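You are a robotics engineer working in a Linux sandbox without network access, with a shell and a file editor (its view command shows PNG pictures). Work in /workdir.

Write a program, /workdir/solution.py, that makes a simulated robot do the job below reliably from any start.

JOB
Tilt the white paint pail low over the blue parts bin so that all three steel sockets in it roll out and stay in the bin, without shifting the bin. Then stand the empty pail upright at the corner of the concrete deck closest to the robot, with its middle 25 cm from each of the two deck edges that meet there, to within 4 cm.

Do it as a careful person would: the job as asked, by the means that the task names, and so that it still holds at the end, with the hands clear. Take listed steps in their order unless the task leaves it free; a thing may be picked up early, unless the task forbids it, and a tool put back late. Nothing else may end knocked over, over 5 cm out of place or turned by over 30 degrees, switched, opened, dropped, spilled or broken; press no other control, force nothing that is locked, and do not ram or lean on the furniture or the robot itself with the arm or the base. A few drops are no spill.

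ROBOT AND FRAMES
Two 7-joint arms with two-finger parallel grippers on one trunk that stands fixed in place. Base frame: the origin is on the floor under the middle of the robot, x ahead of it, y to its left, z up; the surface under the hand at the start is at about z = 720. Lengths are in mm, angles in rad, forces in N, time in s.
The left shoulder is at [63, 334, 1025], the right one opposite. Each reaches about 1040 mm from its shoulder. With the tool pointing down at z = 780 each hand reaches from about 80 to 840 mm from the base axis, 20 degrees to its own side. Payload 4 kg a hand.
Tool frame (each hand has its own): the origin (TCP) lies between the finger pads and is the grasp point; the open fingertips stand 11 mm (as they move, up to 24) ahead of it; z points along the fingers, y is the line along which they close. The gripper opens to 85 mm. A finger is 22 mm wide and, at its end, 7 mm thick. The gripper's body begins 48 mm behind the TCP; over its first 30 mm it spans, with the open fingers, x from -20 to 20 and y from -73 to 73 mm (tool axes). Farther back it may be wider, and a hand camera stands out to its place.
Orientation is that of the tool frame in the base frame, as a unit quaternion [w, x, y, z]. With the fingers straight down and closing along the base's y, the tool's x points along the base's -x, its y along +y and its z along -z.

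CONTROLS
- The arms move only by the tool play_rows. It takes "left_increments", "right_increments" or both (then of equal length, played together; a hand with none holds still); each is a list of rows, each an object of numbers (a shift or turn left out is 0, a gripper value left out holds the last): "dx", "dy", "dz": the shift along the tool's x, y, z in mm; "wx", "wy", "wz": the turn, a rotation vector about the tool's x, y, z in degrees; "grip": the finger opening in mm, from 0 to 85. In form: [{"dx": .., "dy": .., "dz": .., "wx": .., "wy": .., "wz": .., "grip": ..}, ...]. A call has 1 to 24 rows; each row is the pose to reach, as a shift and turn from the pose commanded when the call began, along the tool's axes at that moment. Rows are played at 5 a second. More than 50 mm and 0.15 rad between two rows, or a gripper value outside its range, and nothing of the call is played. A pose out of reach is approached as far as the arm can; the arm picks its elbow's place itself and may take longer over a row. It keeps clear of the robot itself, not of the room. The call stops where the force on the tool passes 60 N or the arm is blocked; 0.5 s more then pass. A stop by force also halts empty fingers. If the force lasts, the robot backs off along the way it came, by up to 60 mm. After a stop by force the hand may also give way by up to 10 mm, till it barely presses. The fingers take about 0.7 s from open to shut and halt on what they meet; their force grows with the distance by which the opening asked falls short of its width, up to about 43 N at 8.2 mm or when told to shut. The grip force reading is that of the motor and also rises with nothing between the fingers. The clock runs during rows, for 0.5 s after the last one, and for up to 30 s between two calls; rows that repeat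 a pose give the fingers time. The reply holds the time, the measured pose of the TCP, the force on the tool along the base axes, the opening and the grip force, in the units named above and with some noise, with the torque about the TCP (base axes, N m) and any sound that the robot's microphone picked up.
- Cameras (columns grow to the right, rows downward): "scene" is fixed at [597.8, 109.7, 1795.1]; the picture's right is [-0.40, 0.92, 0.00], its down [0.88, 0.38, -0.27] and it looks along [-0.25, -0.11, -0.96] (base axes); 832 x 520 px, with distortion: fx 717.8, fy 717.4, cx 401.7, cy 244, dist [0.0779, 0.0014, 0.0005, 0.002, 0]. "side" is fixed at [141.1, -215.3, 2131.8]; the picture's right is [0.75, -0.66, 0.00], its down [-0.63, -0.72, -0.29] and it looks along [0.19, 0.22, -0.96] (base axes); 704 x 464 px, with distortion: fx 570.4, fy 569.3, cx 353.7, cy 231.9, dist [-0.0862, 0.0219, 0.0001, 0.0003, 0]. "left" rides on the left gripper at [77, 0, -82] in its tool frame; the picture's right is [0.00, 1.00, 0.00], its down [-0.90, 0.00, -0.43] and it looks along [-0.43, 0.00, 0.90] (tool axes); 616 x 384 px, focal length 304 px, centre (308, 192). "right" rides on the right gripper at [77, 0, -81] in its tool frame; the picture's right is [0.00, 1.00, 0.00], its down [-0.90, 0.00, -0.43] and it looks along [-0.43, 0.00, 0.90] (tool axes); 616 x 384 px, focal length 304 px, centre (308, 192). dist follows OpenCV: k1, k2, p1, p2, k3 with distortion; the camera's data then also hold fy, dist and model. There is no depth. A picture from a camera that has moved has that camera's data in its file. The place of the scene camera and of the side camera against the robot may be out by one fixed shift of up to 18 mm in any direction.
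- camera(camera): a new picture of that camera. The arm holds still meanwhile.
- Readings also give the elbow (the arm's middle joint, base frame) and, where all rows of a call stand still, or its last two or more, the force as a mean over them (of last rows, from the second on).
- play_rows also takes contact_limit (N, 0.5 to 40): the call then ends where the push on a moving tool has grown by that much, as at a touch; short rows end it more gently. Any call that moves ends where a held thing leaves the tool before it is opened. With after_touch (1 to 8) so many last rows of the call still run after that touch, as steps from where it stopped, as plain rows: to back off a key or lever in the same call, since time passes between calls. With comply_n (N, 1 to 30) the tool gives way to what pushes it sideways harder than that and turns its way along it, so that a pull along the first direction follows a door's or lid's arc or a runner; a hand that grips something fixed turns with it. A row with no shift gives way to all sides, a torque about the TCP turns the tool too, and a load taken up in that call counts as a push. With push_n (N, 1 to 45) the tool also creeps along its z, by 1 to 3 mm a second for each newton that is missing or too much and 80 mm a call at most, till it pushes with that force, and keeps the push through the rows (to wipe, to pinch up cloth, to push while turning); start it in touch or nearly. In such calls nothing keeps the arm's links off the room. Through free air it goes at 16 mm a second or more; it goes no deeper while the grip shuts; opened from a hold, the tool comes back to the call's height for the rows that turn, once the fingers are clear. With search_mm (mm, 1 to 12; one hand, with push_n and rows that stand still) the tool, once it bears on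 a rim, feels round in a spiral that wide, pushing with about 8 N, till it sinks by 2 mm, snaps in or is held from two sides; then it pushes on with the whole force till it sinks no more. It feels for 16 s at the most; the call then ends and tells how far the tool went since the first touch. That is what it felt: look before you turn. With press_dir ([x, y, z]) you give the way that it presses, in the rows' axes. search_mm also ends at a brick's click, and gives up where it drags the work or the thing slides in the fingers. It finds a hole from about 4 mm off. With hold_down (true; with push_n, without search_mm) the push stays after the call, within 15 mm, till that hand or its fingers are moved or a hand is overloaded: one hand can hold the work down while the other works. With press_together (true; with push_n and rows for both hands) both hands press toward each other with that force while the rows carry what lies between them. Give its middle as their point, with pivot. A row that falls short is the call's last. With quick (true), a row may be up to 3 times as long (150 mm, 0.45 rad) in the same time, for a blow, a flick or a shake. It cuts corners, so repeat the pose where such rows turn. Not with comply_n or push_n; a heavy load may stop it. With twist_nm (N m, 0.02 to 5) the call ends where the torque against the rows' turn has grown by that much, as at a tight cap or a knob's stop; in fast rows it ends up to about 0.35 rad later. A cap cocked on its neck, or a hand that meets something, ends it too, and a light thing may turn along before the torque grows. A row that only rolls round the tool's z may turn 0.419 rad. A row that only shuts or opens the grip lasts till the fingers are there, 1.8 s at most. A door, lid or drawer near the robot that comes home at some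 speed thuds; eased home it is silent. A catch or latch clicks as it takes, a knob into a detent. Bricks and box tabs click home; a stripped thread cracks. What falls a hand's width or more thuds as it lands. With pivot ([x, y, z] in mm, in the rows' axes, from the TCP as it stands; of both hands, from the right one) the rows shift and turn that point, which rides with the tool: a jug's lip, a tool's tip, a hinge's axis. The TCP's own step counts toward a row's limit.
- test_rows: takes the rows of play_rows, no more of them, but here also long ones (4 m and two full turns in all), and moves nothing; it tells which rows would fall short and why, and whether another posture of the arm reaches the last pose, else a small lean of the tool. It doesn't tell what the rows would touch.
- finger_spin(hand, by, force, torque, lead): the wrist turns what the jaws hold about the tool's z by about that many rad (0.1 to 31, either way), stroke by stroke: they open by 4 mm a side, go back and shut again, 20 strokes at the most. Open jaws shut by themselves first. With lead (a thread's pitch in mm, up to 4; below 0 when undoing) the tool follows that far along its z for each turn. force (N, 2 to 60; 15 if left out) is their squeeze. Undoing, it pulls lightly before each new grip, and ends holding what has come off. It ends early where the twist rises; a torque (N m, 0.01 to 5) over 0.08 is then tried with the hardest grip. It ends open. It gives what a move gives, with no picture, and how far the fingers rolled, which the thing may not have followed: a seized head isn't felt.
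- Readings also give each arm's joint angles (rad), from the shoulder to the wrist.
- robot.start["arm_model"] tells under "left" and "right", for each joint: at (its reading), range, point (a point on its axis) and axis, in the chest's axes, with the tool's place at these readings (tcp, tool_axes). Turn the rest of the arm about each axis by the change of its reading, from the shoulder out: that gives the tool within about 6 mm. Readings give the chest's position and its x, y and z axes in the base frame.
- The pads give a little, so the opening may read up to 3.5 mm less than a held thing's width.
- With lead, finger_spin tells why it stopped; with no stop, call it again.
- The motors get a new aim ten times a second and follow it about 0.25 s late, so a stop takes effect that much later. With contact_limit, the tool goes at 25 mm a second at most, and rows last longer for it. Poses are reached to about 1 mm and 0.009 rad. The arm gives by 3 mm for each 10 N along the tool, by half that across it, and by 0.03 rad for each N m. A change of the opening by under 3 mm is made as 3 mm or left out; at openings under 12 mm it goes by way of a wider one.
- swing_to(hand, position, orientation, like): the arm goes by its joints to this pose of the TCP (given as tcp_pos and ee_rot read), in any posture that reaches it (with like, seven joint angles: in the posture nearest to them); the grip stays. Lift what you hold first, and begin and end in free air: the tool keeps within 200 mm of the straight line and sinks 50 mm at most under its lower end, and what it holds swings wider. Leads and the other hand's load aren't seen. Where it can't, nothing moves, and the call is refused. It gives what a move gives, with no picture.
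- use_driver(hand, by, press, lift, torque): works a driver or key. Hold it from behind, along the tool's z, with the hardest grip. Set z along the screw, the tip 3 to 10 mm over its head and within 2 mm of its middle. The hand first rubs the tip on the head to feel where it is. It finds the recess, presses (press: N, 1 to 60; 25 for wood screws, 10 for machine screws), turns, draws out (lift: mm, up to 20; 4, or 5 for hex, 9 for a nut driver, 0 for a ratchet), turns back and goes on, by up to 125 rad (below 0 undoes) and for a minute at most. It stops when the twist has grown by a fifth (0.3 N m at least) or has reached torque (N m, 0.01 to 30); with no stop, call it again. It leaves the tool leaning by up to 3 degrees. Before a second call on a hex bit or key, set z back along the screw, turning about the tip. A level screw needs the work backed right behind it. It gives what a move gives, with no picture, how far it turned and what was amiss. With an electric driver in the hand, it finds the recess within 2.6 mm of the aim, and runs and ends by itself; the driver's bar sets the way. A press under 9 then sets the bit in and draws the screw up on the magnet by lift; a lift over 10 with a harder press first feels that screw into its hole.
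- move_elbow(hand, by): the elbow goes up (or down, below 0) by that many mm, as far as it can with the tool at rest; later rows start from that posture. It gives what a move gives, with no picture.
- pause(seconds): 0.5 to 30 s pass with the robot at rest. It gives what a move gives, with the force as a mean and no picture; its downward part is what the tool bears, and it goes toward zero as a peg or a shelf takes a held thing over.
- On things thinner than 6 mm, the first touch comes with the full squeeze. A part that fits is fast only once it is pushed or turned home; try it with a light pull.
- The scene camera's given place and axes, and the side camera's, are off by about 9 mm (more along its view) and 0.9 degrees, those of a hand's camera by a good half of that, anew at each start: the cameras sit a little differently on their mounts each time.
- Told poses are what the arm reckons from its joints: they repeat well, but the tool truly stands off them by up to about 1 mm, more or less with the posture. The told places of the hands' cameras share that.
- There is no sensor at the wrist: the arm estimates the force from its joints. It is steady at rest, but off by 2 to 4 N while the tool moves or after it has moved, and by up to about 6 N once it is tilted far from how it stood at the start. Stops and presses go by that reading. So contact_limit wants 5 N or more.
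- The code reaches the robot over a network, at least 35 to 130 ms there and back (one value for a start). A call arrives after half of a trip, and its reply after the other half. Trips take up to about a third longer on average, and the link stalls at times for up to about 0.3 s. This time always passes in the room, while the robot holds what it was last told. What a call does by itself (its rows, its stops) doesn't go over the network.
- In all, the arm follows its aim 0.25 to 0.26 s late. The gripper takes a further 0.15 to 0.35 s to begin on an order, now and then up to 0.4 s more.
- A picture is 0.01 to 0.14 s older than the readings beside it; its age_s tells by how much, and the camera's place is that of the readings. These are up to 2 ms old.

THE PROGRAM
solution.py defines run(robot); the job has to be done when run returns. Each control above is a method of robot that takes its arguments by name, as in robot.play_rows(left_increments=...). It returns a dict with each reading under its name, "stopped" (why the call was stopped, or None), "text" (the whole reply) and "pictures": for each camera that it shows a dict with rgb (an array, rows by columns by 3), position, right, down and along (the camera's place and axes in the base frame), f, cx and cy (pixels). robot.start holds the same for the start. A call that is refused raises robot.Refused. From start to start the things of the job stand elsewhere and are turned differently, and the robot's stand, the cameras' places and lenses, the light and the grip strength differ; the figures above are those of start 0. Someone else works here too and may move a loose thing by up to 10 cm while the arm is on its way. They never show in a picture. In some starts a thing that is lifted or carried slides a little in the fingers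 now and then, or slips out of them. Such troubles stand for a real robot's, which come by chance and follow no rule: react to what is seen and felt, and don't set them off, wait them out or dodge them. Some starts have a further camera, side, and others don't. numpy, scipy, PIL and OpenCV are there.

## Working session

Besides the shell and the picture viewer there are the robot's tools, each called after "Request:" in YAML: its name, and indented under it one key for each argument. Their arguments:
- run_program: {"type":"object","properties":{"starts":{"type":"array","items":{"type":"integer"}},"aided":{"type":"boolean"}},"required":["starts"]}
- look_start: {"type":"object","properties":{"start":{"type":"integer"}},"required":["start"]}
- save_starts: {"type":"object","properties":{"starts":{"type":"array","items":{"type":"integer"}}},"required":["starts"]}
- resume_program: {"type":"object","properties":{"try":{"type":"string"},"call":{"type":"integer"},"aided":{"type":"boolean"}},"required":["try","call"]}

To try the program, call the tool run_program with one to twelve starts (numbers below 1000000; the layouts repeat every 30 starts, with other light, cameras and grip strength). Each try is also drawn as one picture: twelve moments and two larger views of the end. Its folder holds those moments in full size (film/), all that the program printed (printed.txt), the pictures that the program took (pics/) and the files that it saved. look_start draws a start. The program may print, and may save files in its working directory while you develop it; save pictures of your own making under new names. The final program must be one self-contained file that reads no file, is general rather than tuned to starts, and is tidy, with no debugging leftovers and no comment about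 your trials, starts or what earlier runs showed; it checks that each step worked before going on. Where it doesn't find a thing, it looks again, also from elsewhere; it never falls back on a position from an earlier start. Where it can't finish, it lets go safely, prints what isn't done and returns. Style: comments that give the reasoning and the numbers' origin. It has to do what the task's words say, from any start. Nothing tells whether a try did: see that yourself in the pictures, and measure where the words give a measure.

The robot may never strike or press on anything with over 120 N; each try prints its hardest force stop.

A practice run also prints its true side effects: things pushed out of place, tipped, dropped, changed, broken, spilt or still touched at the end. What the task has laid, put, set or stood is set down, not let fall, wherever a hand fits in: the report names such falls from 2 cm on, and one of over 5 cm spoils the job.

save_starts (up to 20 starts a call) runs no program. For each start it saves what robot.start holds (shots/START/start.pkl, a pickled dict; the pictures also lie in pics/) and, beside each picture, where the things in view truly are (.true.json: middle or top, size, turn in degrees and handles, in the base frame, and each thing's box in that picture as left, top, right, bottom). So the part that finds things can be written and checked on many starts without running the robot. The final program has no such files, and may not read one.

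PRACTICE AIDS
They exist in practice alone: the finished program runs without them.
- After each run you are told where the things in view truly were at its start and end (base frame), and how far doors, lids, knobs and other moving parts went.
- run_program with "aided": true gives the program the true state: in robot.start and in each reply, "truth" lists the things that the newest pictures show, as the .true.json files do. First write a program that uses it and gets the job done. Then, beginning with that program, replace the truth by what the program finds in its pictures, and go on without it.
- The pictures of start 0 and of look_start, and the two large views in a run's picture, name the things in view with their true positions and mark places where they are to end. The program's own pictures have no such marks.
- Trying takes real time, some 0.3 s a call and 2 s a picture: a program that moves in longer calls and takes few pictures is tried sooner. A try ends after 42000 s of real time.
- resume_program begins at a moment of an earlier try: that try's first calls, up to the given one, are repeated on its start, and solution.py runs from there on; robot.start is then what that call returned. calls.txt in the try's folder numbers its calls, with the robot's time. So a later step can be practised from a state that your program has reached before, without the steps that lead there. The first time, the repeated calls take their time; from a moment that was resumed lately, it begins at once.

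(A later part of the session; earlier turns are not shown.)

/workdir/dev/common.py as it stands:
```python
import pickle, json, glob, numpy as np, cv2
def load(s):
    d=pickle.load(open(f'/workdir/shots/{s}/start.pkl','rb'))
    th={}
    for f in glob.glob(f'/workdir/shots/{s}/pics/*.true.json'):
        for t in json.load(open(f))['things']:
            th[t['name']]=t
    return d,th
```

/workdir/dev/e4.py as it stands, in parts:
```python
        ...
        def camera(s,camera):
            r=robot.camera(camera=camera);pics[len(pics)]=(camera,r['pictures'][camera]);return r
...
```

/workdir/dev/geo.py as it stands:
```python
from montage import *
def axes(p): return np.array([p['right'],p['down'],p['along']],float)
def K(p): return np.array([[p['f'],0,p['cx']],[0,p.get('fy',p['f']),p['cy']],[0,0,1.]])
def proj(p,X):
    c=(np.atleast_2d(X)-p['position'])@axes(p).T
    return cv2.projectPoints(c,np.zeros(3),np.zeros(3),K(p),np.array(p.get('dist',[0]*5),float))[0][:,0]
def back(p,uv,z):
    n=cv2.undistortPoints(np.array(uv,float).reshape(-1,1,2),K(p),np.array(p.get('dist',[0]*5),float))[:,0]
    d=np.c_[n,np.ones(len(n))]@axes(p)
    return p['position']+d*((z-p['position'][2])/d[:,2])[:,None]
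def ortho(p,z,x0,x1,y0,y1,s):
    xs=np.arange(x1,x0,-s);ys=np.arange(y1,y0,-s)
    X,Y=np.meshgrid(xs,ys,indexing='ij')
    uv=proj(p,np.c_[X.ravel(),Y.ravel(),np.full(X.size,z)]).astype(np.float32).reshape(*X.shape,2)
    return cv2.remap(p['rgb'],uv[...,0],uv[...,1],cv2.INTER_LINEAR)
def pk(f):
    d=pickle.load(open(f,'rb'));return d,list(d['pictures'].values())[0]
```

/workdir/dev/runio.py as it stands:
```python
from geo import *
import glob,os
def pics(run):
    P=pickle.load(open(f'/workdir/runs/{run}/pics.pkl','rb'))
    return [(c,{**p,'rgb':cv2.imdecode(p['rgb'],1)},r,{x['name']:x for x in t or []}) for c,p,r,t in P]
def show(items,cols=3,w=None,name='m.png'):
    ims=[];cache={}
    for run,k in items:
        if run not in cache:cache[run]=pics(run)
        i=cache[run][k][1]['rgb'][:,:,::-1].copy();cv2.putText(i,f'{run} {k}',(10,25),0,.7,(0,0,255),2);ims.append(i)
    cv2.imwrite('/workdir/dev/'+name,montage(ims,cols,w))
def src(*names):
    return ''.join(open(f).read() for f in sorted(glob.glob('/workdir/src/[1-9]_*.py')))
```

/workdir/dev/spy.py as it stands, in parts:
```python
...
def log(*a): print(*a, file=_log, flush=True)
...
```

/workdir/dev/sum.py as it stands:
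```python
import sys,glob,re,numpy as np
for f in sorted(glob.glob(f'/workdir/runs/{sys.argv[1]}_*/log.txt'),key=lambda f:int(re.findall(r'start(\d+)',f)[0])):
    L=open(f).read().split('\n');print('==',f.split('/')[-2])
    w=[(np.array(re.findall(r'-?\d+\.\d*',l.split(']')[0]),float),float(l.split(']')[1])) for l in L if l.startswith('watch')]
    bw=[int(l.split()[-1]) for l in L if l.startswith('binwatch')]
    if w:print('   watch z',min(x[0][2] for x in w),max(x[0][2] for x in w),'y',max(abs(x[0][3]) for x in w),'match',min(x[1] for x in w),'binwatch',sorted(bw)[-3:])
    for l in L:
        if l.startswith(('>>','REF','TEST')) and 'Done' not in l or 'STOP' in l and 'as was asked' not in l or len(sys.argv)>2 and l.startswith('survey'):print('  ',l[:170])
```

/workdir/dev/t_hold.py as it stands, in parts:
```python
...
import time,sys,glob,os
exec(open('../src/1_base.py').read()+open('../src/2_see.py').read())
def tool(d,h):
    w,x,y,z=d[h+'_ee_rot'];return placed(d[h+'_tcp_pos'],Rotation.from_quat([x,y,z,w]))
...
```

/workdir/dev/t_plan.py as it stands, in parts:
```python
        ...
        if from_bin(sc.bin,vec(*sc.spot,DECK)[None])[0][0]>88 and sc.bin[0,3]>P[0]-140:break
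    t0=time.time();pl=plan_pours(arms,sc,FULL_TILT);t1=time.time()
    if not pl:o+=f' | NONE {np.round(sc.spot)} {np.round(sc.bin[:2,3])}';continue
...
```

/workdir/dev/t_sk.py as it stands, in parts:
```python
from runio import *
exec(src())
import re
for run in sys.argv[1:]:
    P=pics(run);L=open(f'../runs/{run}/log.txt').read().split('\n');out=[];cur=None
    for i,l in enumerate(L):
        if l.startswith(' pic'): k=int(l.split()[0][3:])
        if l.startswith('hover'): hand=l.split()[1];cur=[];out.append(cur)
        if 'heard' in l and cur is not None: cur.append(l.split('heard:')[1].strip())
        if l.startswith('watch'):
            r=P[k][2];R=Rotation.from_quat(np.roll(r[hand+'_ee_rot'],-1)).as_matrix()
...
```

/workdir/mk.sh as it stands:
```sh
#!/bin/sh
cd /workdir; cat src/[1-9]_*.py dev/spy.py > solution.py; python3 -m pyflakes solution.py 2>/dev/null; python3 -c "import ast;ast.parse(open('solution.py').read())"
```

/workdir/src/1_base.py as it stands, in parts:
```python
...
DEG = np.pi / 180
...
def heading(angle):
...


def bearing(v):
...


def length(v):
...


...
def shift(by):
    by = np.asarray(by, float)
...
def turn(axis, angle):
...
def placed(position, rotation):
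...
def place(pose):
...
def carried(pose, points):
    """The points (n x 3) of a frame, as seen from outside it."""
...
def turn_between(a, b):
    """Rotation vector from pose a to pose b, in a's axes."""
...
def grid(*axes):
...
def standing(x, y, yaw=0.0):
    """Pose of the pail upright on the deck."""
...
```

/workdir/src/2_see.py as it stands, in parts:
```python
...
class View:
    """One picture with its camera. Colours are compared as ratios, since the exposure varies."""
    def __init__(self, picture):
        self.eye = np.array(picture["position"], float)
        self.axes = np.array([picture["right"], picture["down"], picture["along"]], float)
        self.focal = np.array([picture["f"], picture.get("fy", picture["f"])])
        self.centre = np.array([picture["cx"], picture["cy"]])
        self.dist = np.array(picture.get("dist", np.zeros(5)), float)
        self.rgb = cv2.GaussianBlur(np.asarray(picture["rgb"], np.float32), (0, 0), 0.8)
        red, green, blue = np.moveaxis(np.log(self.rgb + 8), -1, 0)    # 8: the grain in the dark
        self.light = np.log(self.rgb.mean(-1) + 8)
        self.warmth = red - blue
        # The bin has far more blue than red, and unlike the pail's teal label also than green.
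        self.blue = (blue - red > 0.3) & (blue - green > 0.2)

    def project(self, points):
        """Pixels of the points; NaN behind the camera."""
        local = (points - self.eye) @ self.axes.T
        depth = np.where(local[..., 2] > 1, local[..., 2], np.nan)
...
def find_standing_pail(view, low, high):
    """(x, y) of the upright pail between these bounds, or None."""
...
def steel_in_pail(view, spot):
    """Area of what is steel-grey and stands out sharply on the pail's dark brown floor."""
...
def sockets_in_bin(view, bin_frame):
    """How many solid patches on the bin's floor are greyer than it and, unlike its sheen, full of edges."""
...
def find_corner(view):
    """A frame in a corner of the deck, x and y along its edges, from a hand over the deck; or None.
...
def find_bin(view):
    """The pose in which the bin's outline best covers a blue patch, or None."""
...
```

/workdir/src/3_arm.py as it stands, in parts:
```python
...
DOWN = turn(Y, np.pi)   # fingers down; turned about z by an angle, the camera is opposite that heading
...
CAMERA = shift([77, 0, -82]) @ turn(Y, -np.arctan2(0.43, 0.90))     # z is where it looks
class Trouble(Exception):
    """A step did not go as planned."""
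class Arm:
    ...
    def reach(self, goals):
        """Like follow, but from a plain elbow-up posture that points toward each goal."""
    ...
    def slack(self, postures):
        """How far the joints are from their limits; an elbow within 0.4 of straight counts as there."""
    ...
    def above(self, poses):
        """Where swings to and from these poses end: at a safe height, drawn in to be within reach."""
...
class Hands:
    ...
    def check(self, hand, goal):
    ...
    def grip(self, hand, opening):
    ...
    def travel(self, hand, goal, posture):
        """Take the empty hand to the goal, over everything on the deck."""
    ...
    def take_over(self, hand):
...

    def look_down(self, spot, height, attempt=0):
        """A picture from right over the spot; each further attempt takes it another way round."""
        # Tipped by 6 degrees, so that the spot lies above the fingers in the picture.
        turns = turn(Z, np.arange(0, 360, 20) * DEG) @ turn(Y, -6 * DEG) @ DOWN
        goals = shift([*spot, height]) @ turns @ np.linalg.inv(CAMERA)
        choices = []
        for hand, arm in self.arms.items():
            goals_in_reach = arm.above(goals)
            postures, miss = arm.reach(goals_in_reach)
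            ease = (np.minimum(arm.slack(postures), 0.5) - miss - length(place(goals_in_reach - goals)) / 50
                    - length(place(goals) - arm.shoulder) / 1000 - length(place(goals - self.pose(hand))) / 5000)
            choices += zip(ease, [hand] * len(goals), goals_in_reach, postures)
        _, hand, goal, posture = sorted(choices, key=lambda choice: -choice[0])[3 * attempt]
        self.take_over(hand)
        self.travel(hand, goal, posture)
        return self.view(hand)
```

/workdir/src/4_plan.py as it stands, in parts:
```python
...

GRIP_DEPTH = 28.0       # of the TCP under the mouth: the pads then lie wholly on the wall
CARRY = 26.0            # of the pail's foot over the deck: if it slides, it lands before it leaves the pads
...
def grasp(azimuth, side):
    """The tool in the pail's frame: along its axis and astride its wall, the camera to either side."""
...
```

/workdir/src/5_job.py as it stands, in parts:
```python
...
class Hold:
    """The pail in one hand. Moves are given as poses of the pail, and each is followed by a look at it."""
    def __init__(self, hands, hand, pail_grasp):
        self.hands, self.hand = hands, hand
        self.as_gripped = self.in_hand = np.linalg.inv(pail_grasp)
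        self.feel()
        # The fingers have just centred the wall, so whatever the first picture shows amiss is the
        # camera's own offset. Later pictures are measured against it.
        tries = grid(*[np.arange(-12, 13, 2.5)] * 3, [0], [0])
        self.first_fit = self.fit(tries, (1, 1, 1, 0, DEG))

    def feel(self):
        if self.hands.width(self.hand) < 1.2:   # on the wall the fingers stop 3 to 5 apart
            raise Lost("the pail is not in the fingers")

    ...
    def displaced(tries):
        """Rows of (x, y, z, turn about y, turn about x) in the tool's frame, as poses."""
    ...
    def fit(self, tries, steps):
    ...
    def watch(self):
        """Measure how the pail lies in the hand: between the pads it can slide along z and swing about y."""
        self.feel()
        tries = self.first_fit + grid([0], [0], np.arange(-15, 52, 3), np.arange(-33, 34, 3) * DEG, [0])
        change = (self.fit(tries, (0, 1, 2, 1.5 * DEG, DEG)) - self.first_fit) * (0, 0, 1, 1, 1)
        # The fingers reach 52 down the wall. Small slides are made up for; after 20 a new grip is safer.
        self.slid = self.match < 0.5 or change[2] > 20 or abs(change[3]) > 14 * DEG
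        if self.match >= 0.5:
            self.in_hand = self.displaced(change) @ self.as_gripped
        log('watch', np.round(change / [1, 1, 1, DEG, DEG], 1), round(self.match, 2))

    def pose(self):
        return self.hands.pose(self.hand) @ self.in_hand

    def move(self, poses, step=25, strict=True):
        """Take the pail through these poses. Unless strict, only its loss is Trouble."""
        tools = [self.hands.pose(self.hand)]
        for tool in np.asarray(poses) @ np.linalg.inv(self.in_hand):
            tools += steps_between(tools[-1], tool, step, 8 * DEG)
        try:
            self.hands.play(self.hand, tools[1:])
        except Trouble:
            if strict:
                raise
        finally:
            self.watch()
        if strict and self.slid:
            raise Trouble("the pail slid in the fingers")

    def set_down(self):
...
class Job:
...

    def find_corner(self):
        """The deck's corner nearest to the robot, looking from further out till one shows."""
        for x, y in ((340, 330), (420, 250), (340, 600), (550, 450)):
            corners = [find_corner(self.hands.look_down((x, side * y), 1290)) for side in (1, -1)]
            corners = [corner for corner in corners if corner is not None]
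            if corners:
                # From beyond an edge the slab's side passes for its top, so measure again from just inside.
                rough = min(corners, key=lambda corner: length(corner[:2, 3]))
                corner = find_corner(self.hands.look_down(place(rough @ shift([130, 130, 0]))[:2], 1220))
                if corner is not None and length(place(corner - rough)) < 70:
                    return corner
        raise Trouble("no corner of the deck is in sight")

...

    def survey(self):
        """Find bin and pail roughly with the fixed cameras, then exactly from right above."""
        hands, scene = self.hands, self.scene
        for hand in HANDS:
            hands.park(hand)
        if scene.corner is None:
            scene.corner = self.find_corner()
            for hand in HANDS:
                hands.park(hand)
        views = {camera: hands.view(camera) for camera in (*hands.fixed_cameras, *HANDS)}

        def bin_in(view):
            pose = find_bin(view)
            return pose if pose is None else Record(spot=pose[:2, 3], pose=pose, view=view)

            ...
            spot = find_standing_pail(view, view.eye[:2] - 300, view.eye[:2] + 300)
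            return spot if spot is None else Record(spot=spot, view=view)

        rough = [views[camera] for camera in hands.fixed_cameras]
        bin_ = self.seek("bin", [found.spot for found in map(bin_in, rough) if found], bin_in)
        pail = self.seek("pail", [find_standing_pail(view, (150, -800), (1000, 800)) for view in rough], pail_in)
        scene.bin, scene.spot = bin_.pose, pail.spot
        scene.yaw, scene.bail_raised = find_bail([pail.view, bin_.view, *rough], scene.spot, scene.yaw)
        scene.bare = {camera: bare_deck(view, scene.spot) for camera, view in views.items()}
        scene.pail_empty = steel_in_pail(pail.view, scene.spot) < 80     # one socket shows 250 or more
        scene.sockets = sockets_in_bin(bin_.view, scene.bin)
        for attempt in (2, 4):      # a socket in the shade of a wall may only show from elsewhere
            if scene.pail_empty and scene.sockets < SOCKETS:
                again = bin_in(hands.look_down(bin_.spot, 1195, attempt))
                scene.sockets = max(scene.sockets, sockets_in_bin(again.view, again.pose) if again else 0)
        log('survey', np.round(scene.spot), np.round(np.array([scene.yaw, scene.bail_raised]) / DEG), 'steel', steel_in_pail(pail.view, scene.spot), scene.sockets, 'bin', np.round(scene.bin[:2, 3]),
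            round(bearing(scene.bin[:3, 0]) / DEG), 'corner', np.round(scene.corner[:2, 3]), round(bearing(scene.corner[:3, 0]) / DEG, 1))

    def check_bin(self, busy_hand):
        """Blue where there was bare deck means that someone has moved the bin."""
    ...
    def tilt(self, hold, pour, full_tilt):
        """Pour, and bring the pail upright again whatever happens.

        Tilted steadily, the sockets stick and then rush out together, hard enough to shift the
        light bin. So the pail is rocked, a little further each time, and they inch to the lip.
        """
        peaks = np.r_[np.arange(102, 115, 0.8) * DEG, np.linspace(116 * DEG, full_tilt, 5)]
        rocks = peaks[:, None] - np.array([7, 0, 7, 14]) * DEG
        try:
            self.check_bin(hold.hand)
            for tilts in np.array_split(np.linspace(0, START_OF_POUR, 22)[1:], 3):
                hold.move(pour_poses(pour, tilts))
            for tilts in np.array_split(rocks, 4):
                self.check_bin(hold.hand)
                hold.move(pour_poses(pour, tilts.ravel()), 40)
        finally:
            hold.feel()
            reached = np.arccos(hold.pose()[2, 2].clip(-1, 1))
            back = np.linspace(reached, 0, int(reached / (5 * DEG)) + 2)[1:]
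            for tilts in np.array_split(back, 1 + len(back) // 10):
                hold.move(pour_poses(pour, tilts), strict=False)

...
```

View /workdir/dev/m.png

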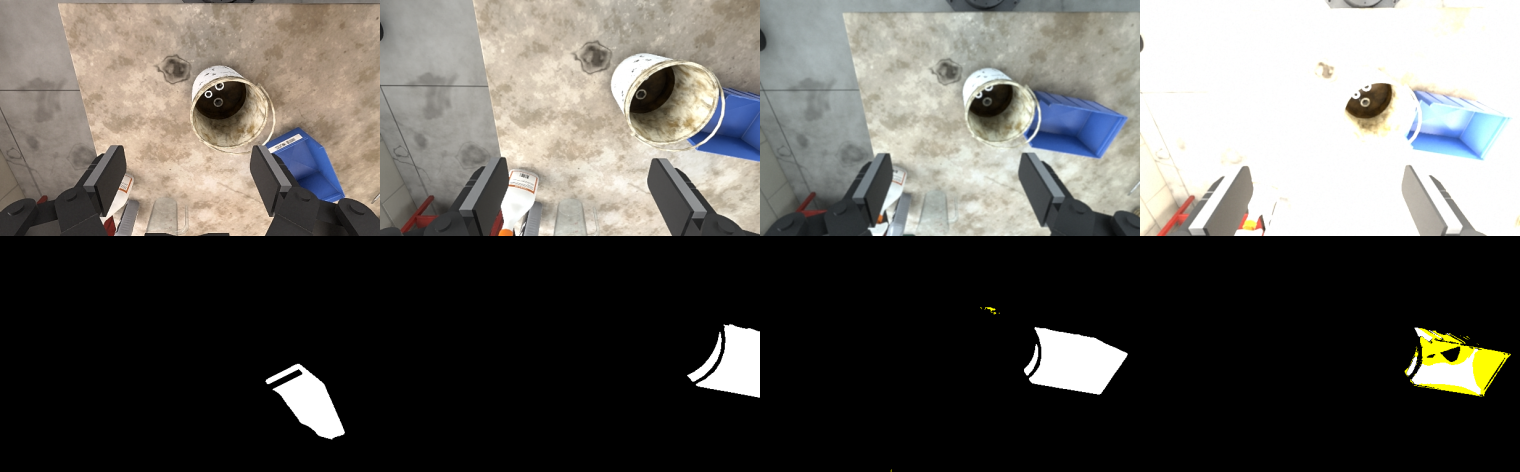

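```bash
cd /workdir/dev; python3 - <<'E'
s=open('../src/2_see.py').read()
s=s.replace("""        self.blue = (blue - red > 0.3) & (blue - green > 0.2)
""","""        self.blue = (blue - red > 0.3) & (blue - green > 0.2)
        # Overexposed, concrete turns white, while the bin only clips in blue.
        self.blue |= (self.rgb[..., 2] > 248) & (self.rgb[..., 0] < 225)
        self.washed_out = np.mean(self.rgb.max(-1) > 250) > 0.3
""")
open('../src/2_see.py','w').write(s)
E
cat > t_ov.py <<'E'
from runio import *
exec(src())
def V(p,g): return View({**p,'rgb':(p['rgb']*float(g)).clip(0,255).astype(np.uint8)})
run=sys.argv[1]
P=pics(run);L=open(f'../runs/{run}/log.txt').read().split('\n');S=[];H=[];W=[]
for l in L:
    if l.startswith(' pic'): k=int(l.split()[0][3:])
    if l.startswith('survey'):S.append(k)
    if l.startswith('hover'):H.append(k)
    if l.startswith('watch'):W.append(k)
def d(a,b): return None if a is None else round(length(a-b))
class FH:
    def __init__(s,g):s.g=g
    def width(s,h):return 3
    def view(s,h):return V(P[s.k][1],s.g)
    def pose(s,h):
        r=P[s.k][2];return placed(r[h+'_tcp_pos'],Rotation.from_quat(np.roll(r[h+'_ee_rot'],-1)))
ref={}
for g in (1,1.3,1.6,2.2,3.4):
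    o=[f'g{g}']
    v=V(P[1][1],g);c=find_corner(v);ref.setdefault('c',c);o.append(f"sat {np.mean(v.rgb.max(-1)>250):.2f} corner {d(None if c is None else c[:2,3],ref['c'][:2,3])}")
    for k in S[:2]:
        v=V(P[k][1],g);s=find_standing_pail(v,v.eye[:2]-300,v.eye[:2]+300);ref.setdefault(k,s)
        b=V(P[k-1][1],g);f=find_bin(b);ref.setdefault(k-1,f)
        o.append(f"| pail {d(s,ref[k])} st {None if s is None else steel_in_pail(v,s)} bin {None if f is None else (d(f[:2,3],ref[k-1][:2,3]),round(length(turn_between(f,ref[k-1]))/DEG),sockets_in_bin(b,f))}")
    k=H[0];s=find_standing_pail(V(P[k][1],g),ref[S[0]]-40,ref[S[0]]+40);ref.setdefault(k,s);o.append(f'| hov {d(s,ref[k])}')
    fh=FH(g);fh.k=k+1;hand=P[k][0];tool=fh.pose(hand);pail=standing(*ref[k]);az=bearing(place(tool)-place(pail));side=np.sign(np.cross(heading(az),-tool[:3,0])[2])
    ws=[];log=lambda *a:ws.append(f"{a[1][2]:.0f}/{a[2]:.2f}")
    h=Hold(fh,hand,grasp(0,side))
    for kk in W[:9:3]: fh.k=kk;h.watch()
    print(*o,*ws)
E
python3 t_ov.py 012_start41 > a.txt & python3 t_ov.py 012_start44 > b.txt; wait; cat a.txt b.txt
```

```text
g1 sat 0.00 corner 0 | pail 0 st 1741 bin (0, 0, 0) | pail 0 st 0 bin (0, 0, 3) | hov 0 1/0.95 2/0.94 2/0.94
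g1.3 sat 0.11 corner 1 | pail 0 st 1759 bin (0, 0, 0) | pail 0 st 0 bin (1, 0, 4) | hov 0 1/0.95 1/0.95 2/0.95
g1.6 sat 0.32 corner None | pail 0 st 1767 bin (0, 0, 0) | pail 0 st 0 bin (1, 0, 4) | hov 0 0/0.95 2/0.94 2/0.95
g2.2 sat 0.64 corner None | pail 0 st 1772 bin (1, 0, 0) | pail 0 st 0 bin (1, 0, 3) | hov 1 1/0.94 2/0.93 2/0.96
g3.4 sat 0.74 corner None | pail 1 st 1720 bin None | pail 0 st 0 bin (2, 0, 0) | hov 0 2/0.91 2/0.86 2/0.96
g1 sat 0.00 corner 0 | pail 0 st 1848 bin (0, 0, 0) | pail 0 st 367 bin (0, 0, 2) | hov 0 1/0.95 0/0.92 2/0.95
g1.3 sat 0.12 corner 2 | pail 0 st 1872 bin (0, 0, 0) | pail 0 st 372 bin (1, 0, 2) | hov 0 1/0.95 1/0.93 2/0.96
g1.6 sat 0.33 corner None | pail 0 st 1882 bin (1, 0, 0) | pail 0 st 375 bin (1, 0, 2) | hov 0 0/0.95 4/0.94 6/0.96
g2.2 sat 0.62 corner None | pail 0 st 1913 bin (1, 0, 0) | pail 0 st 380 bin (1, 0, 2) | hov 0 4/0.95 4/0.93 4/0.97
g3.4 sat 0.76 corner None | pail 0 st 1881 bin (2, 0, 0) | pail 0 st 384 bin (2, 0, 2) | hov 1 1/0.91 1/0.89 2/0.97
```

```bash
cd /workdir; python3 - <<'E'
s=open('src/2_see.py').read()
s=s.replace("""        # Overexposed, concrete turns white, while the bin only clips in blue.
        self.blue |= (self.rgb[..., 2] > 248) & (self.rgb[..., 0] < 225)
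        self.washed_out = np.mean(self.rgb.max(-1) > 250) > 0.3
""","""        self.clipped = np.mean(self.rgb.max(-1) > 250)
        if self.clipped > 0.5:      # so overexposed that the concrete is white and the bin pale
            self.blue |= (self.rgb[..., 2] > 248) & (self.rgb[..., 0] < 225)
""")
open('src/2_see.py','w').write(s)
s=open('src/3_arm.py').read()
a=s.index("    def look_down(")
s=s[:a]+'''    def look_down(self, find, spot, height, attempt=0):
        """What find makes of a picture from right over the spot; each attempt takes it another way round."""
        # Tipped by 6 degrees, so that the spot lies above the fingers in the picture.
        turns = turn(Z, np.arange(0, 360, 20) * DEG) @ turn(Y, -6 * DEG) @ DOWN
        goals = shift([*spot, height]) @ turns @ np.linalg.inv(CAMERA)
        choices = []
        for hand, arm in self.arms.items():
            in_reach = arm.above(goals)
            postures, miss = arm.reach(in_reach)
            ease = (np.minimum(arm.slack(postures), 0.5) - miss - length(place(in_reach - goals)) / 50
                    - length(place(goals) - arm.shoulder) / 1000 - length(place(goals - self.pose(hand))) / 5000)
            k = np.argsort(-ease)[2 * attempt]
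            choices.append((-ease[k], hand, in_reach[k], postures[k]))
        for _, hand, goal, posture in sorted(choices):
            self.take_over(hand)
            self.travel(hand, goal, posture)
            view = self.view(hand)
            found = find(view)
            if found is not None or view.clipped < 0.1:     # else the other camera may be better exposed
                break
        return found
'''
open('src/3_arm.py','w').write(s)
s=open('src/5_job.py').read()
a=s.index("    def find_corner(self):");b=s.index("    def survey(self):")
s=s[:a]+'''    def locate_corner(self):
        """The deck's corner nearest to the robot, looking from further out till one shows."""
        def from_inside(view):      # from beyond an edge, the slab's side passes for its top
            corner = find_corner(view)
            inside = corner is not None and carried(np.linalg.inv(corner), view.eye[None])[0, :2].min() > 20
            return corner if inside else None

        for x, y in ((340, 330), (420, 200), (340, 600), (550, 450)):
            corners = [self.hands.look_down(find_corner, (x, side * y), 1290, self.troubles % 3) for side in (1, -1)]
            corners = [corner for corner in corners if corner is not None]
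            if corners:
                rough = min(corners, key=lambda corner: length(corner[:2, 3]))
                corner = self.hands.look_down(from_inside, place(rough @ shift([130, 130, 0]))[:2], 1220)
                if corner is not None and length(place(corner - rough)) < 70:
                    return corner
        raise Trouble("no corner of the deck is in sight")

    def seek(self, name, hints, find):
        """Look down on each hinted spot, then all over the deck, till the thing is found right under the camera."""
        sweep = list(grid((400, 620), (0, 350, -350)))
        for attempt, spot in enumerate([hint for hint in hints if hint is not None][:2] + sweep):
            for _ in range(3):
                found = self.hands.look_down(find, spot, 1195, (attempt + self.troubles) % 4)
                if found is None:
                    break
                if length(found.spot - spot) < 30:      # from there the pail's wall hides no socket
                    return found
                spot = found.spot
        raise Trouble(f"the {name} is not in sight")

'''+s[b:]
s=s.replace("scene.corner = self.find_corner()","scene.corner = self.locate_corner()")
s=s.replace("again = bin_in(hands.look_down(bin_.spot, 1195, attempt))","again = hands.look_down(bin_in, bin_.spot, 1195, attempt)")
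s=s.replace("for camera, view in views.items()}","for camera, view in views.items() if view.clipped <= 0.5}")
open('src/5_job.py','w').write(s)
E
./mk.sh; python3 dev/sum.py 013 | grep -v "no corner" | grep -v "^==" | cut -c1-110 | grep watch | cut -c4- | paste -sd'|' | cut -c1-900; for s in 55 57 59; do grep -h "^survey\|^hover\|>>" runs/013_start$s/log.txt | cut -c1-78; done; grep -B14 "not in the fingers" runs/013_start57/log.txt | grep -v "pic\|binw" | cut -c1-200
```

```text
watch z -7.5 11.0 y 3.0 match 0.82 binwatch [195, 214, 223]|watch z -1.5 2.0 y 0.6 match 0.81 binwatch [0, 0, 0]|watch z -0.5 2.2 y 0.2 match 0.93 binwatch [0, 0, 0]|watch z 0.0 2.8 y 1.1 match 0.89 binwatch [0, 0, 0]|watch z -2.0 2.2 y 0.8 match 0.88 binwatch [0, 0, 0]|watch z -8.5 15.2 y 0.8 match 0.9 binwatch [0, 0, 0]|watch z -3.5 1.2 y 1.5 match 0.86 binwatch [0, 0, 0]|watch z -0.8 12.0 y 0.9 match 0.85 binwatch [0, 0, 0]|watch z -18.2 45.5 y 13.3 match 0.15 binwatch [0, 0, 0]|watch z -17.8 19.5 y 1.5 match 0.53 binwatch [0, 0, 0]|watch z -1.8 55.0 y 2.4 match 0.67 binwatch [0, 0, 0]
survey [436. -31.] [52. 10.] steel 1854 0 bin [347. 214.] 72 corner [ 197. -45
hover left 1.87 [433.7   -28.675]
survey [334. -18.] [36. 10.] steel 0 3 bin [345. 215.] 71 corner [ 197. -451.]
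hover right 4.55 [330.375 -18.575]
>> Looking again: the fingers met something on their way down
survey [ 338. -107.] [40. 10.] steel 0 3 bin [343. 220.] 71 corner [ 197. -451
hover left 4.52 [ 342.5 -108.4]
survey [ 446. -201.] [40. 10.] steel 0 3 bin [344. 221.] 71 corner [ 197. -451
>> Done.
survey [432. -76.] [48. 10.] steel 1940 0 bin [514. 212.] 95 corner [ 203. -50
hover left 2.2 [429.575 -84.325]
survey [471. -15.] [24. 10.] steel 367 2 bin [514. 212.] 95 corner [ 203. -502
hover right 1.46 [480.15  -15.025]
>> Looking again: the pail slid in the fingers
survey [528. -12.] [132.  10.] steel 256 2 bin [513. 214.] 95 corner [ 203. -5
hover right 1.51 [531.45   -6.725]
>> Looking again: the pail is not in the fingers
survey [578.   7.] [132.  10.] steel 0 3 bin [513. 215.] 95 corner [ 203. -502
hover right 4.41 [585.525  10.525]
survey [ 452. -259.] [128.  10.] steel 0 3 bin [512. 215.] 95 corner [ 203. -5
>> Done.
survey [ 436. -126.] [48. 10.] steel 1803 0 bin [709. 215.] -45 corner [ 207. 
hover left 1.3 [ 424.575 -132.35 ]
>> Looking again: the pail slid in the fingers
survey [391.   2.] [84. 10.] steel 1535 0 bin [707. 216.] -45 corner [ 207. -5
hover left 1.53 [383.625  -6.675]
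survey [647. 454.] [236.  10.] steel 0 3 bin [706. 214.] -45 corner [ 207. -55
hover left 4.1 [650.475 455.575]
>> Looking again: the fingers met something on their way down
survey [703. 467.] [236.  10.] steel 0 3 bin [703. 214.] -45 corner [ 207. -55
hover left 0.4 [707.9 469.8]
>> Looking again: the pail slid in the fingers
survey [379. 278.] [240.  10.] steel 0 3 bin [707. 208.] -44 corner [ 207. -55
hover left 4.11 [378.55  285.425]
survey [ 459. -298.] [240.  10.] steel 0 3 bin [707. 208.] -44 corner [ 207. -
>> Done.
  play r 293.0 [ 530.  215. 1026.] w 2.9 23.9 Fz -3.1 heard: thud 
watch [  0.   -0.  -11.2  -0.9  -0.3] 0.73
  play r 296.1 [ 593.  131. 1058.] w 2.9 23.9 Fz -3.4 
watch [  0.   -0.  -11.2  -0.9  -0.4] 0.73
  play r 299.4 [6.030e+02 1.000e+00 1.033e+03] w 2.9 23.7 Fz -2.7 
watch [ 0.  -0.  -5.   0.  -1.3] 0.89
  play r 301.7 [609.  -1. 919.] w 0.0 21.4 Fz 0.8 STOP stopped in row 7 (right hand): the held thing left the tool; the commanded pose is now the measured one
>> Looking again: the pail is not in the fingers
```

```bash
cd /workdir/dev; sed 's/FULL_TILT)/128*DEG)/' t_plan.py > t_plan2.py; (python3 t_plan2.py 0 1 > a.txt & python3 t_plan2.py 1 1 > b.txt; wait); cat a.txt b.txt | sort -n | sed 's/\[.*\] |//' | paste -sd';'; python3 t_sk.py 013_start{48,49,50,51,52,53,55,56,57,58,59} | sed "s/ w[0-9.]*'//g; s/'sk-\?0 sw-\?[01],\?/./g" | paste -sd' ' | cut -c1-1500;  awk '/^ pic/{p=$1} /^watch/{printf "%s ", p} /^survey/{print ""}' ../runs/013_start57/log.txt
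```

```text
0  l1.8 sk0 a75;1  l1.4 sk0 a-45*;2  l1.3 sk0 a90* 4s;3  l1.6 sk0 a75;4  l1.1 sk0 a-105;5  l1.8 sk0 a-60;6  l1.4 sk0 a-45;7  l1.2 sk0 a120;8  l0.9 sk20 a45* 4s;9  l1.7 sk0 a90;10  l1.2 sk0 a-45* 4s;11  l1.6 sk0 a-75;12  l0.7 sk20 a-135;13  l1.5 sk0 a75;14  l1.7 sk0 a-60;15  l1.5 sk0 a-90;16  l0.8 sk0 a-135* 4s;17  l1.2 sk0 a120;18  NONE [480. -30.] [375. 336.];19  l1.7 sk0 a-90;20  l1.6 sk0 a105;21  l1.0 sk0 a-45*;22  l1.5 sk0 a120;23  l1.5 sk0 a-60* 3s;24  r1.3 sk0 a90* 4s;25  NONE [430. -30.] [342. 218.];26  l1.6 sk0 a120;27  r1.4 sk0 a90* 4s;28  l1.3 sk0 a-105;29  l0.9 sk0 a-75* 3s
013_start48     [. 'thud', 'sk-0 sw-3, 'thud', 'sk0 sw-3, 'sk-1 sw-2, 'thud', 'sk-1 sw-1] 013_start49     [. . 'thud', . . .] 013_start50     [. . 'thud', . . .] 013_start51     [. . 'thud', . 'thud, thud', . .] 013_start52     [. . 'thud, thud', . . 'thud', .] 013_start53     [. . 'thud, thud', . . 'thud', .] 013_start55     [. . . 'thud, thud', . .] 013_start56     [. 'thud', . 'thud', . 'thud', . .] 013_start57     [. 'sk-0 sw-2, 'thud', 'sk-0 sw-3, 'thud', 'sk-1 sw-3, 'sk-1 sw-3]     [. . .2]     [. . . . 'thud', .] 013_start58     [. . 'thud', 'thud', . . 'thud', .] 013_start59     ['sk-0 sw-2, . 'thud', 'sk-0 sw-2, . .]

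pic11 pic15 pic19 pic20 pic21 pic25 pic29 pic33 pic37 pic38 pic39 pic40 pic41 
pic50 pic54 pic58 pic59 pic60 pic64 pic68 pic69 pic70 pic71 pic72 
pic81 pic85 pic89 pic90 pic91 pic95 pic99 pic103 pic107 pic108 pic109 
pic119 pic123 pic127 pic131 pic132 
```

```bash
cd /workdir/dev; python3 -c "
from runio import *
show([('013_start57',k) for k in (25,29,33,37,91,95,99,103)],4,390)"
```

```text
(no output)
```

View /workdir/dev/m.png

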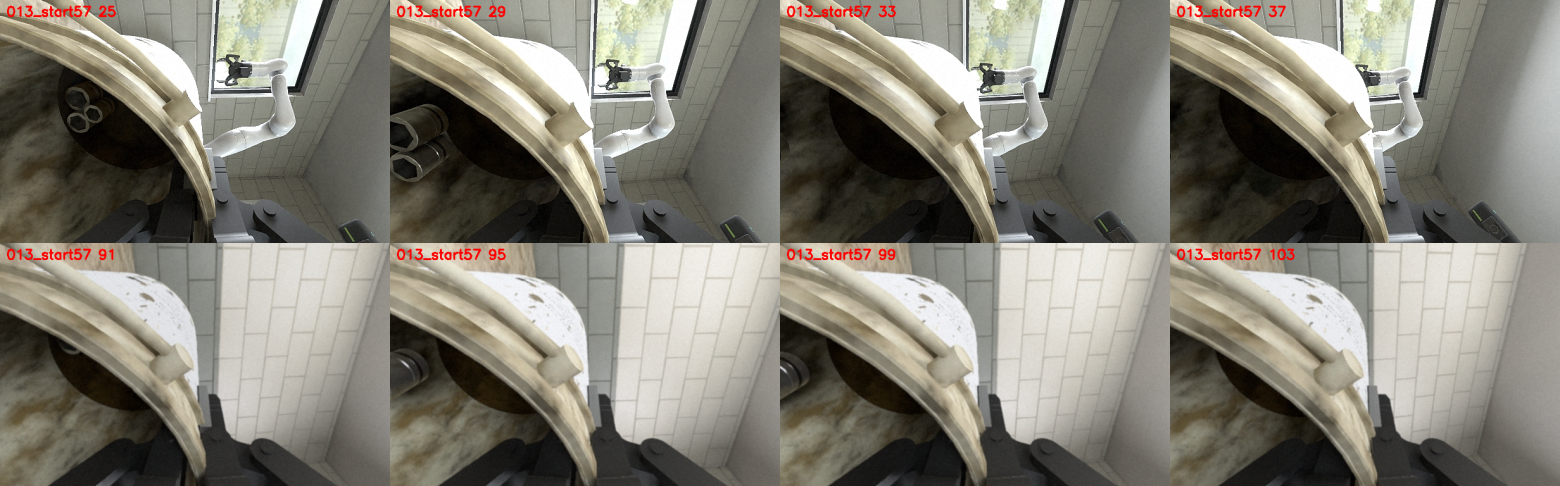

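```bash
cd /workdir; python3 - <<'E'
s=open('src/4_plan.py').read()
s=s.replace("GRIP_DEPTH = 28.0       # of the TCP under the mouth: the pads then lie wholly on the wall",
"GRIP_DEPTH = 34.0       # of the TCP under the mouth; any deeper, and the rim hides the inside from the camera")
open('src/4_plan.py','w').write(s)
s=open('src/5_job.py').read()
s=s.replace("""        # The fingers reach 52 down the wall. Small slides are made up for; after 20 a new grip is safer.
        self.slid = self.match < 0.5 or change[2] > 20 or abs(change[3]) > 14 * DEG
        if self.match >= 0.5:
            self.in_hand = self.displaced(change) @ self.as_gripped
""","""        self.in_sight = self.match > 0.5
        if self.in_sight:
            self.in_hand = self.displaced(change) @ self.as_gripped
            self.slide, self.swing = change[2:4]
""")
s=s.replace("""    def pose(self):
        return self.hands.pose(self.hand) @ self.in_hand
""","""    def check(self, slide=24):
        \"\"\"The fingers reach 58 down the wall. Small slides are made up for, larger ones call for a new grip.\"\"\"
        if not self.in_sight or self.slide > slide or abs(self.swing) > 14 * DEG:
            raise Trouble("the pail slid in the fingers")

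    def pose(self):
        return self.hands.pose(self.hand) @ self.in_hand
""")
s=s.replace("""        if strict and self.slid:
            raise Trouble("the pail slid in the fingers")
""","""        if strict:
            self.check()
""")
s=s.replace("""        self.as_gripped = self.in_hand = np.linalg.inv(pail_grasp)
""","""        self.as_gripped = self.in_hand = np.linalg.inv(pail_grasp)
        self.in_sight, self.slide, self.swing = True, 0.0, 0.0
""")
s=s.replace("np.arange(-15, 52, 3), np.arange(-33","np.arange(-12, 61, 3), np.arange(-33")
s=s.replace("""        try:
            self.check_bin(hold.hand)
            for tilts in np.array_split(np.linspace(0, START""","""        hold.check(slide=12)    # tilted, the pail would not land on its foot, so the grip has to be nearly whole
        self.check_bin(hold.hand)
        try:
            for tilts in np.array_split(np.linspace(0, START""")
open('src/5_job.py','w').write(s)
E
./mk.sh; cd dev; (python3 t_plan.py 0 1 > a.txt & python3 t_plan.py 1 1 > b.txt; wait); cat a.txt b.txt | sort -n | sed 's/\[.*\] |//' | paste -sd';'
```

```text
0  l2.2 sk0 a75;1  l1.6 sk0 a120;2  l1.7 sk0 a60* 4s;3  l2.0 sk0 a75;4  l1.6 sk0 a-120;5  l2.1 sk0 a-60;6  l1.9 sk0 a-45;7  l1.6 sk0 a120;8  l2.0 sk0 a15;9  l2.1 sk0 a75;10  r1.6 sk0 a-75* 4s;11  l1.9 sk0 a-90;12  l1.4 sk0 a-135;13  l1.9 sk0 a75;14  l2.1 sk0 a-60;15  l1.9 sk0 a-105;16  l1.5 sk0 a-180;17  l1.6 sk0 a120;18  l2.0 sk0 a0;19  l2.1 sk0 a-90;20  l2.0 sk0 a105;21  l1.7 sk0 a-15*;22  l1.9 sk0 a105;23  l1.4 sk20 a-75;24  l2.2 sk0 a0;25  l1.9 sk0 a15;26  l1.9 sk0 a120;27  l2.2 sk0 a-15;28  l1.7 sk0 a-105;29  l1.3 sk0 a-75* 4s
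```

```bash
cd /workdir; python3 - <<'E'
s=open('src/5_job.py').read()
s=s.replace("""        self.first_fit = self.fit(tries, (1, 1, 1, 0, DEG))
""","""        self.first_fit = self.fit(tries, (1, 1, 1, 0, DEG))
        log('first', np.round(self.first_fit / [1, 1, 1, DEG, DEG], 1), round(self.match, 2))
        if self.match < 0.5:
            raise Trouble("the pail does not stand as it should in the fingers")
""")
open('src/5_job.py','w').write(s)
E
./mk.sh
```

```text
(no output)
```

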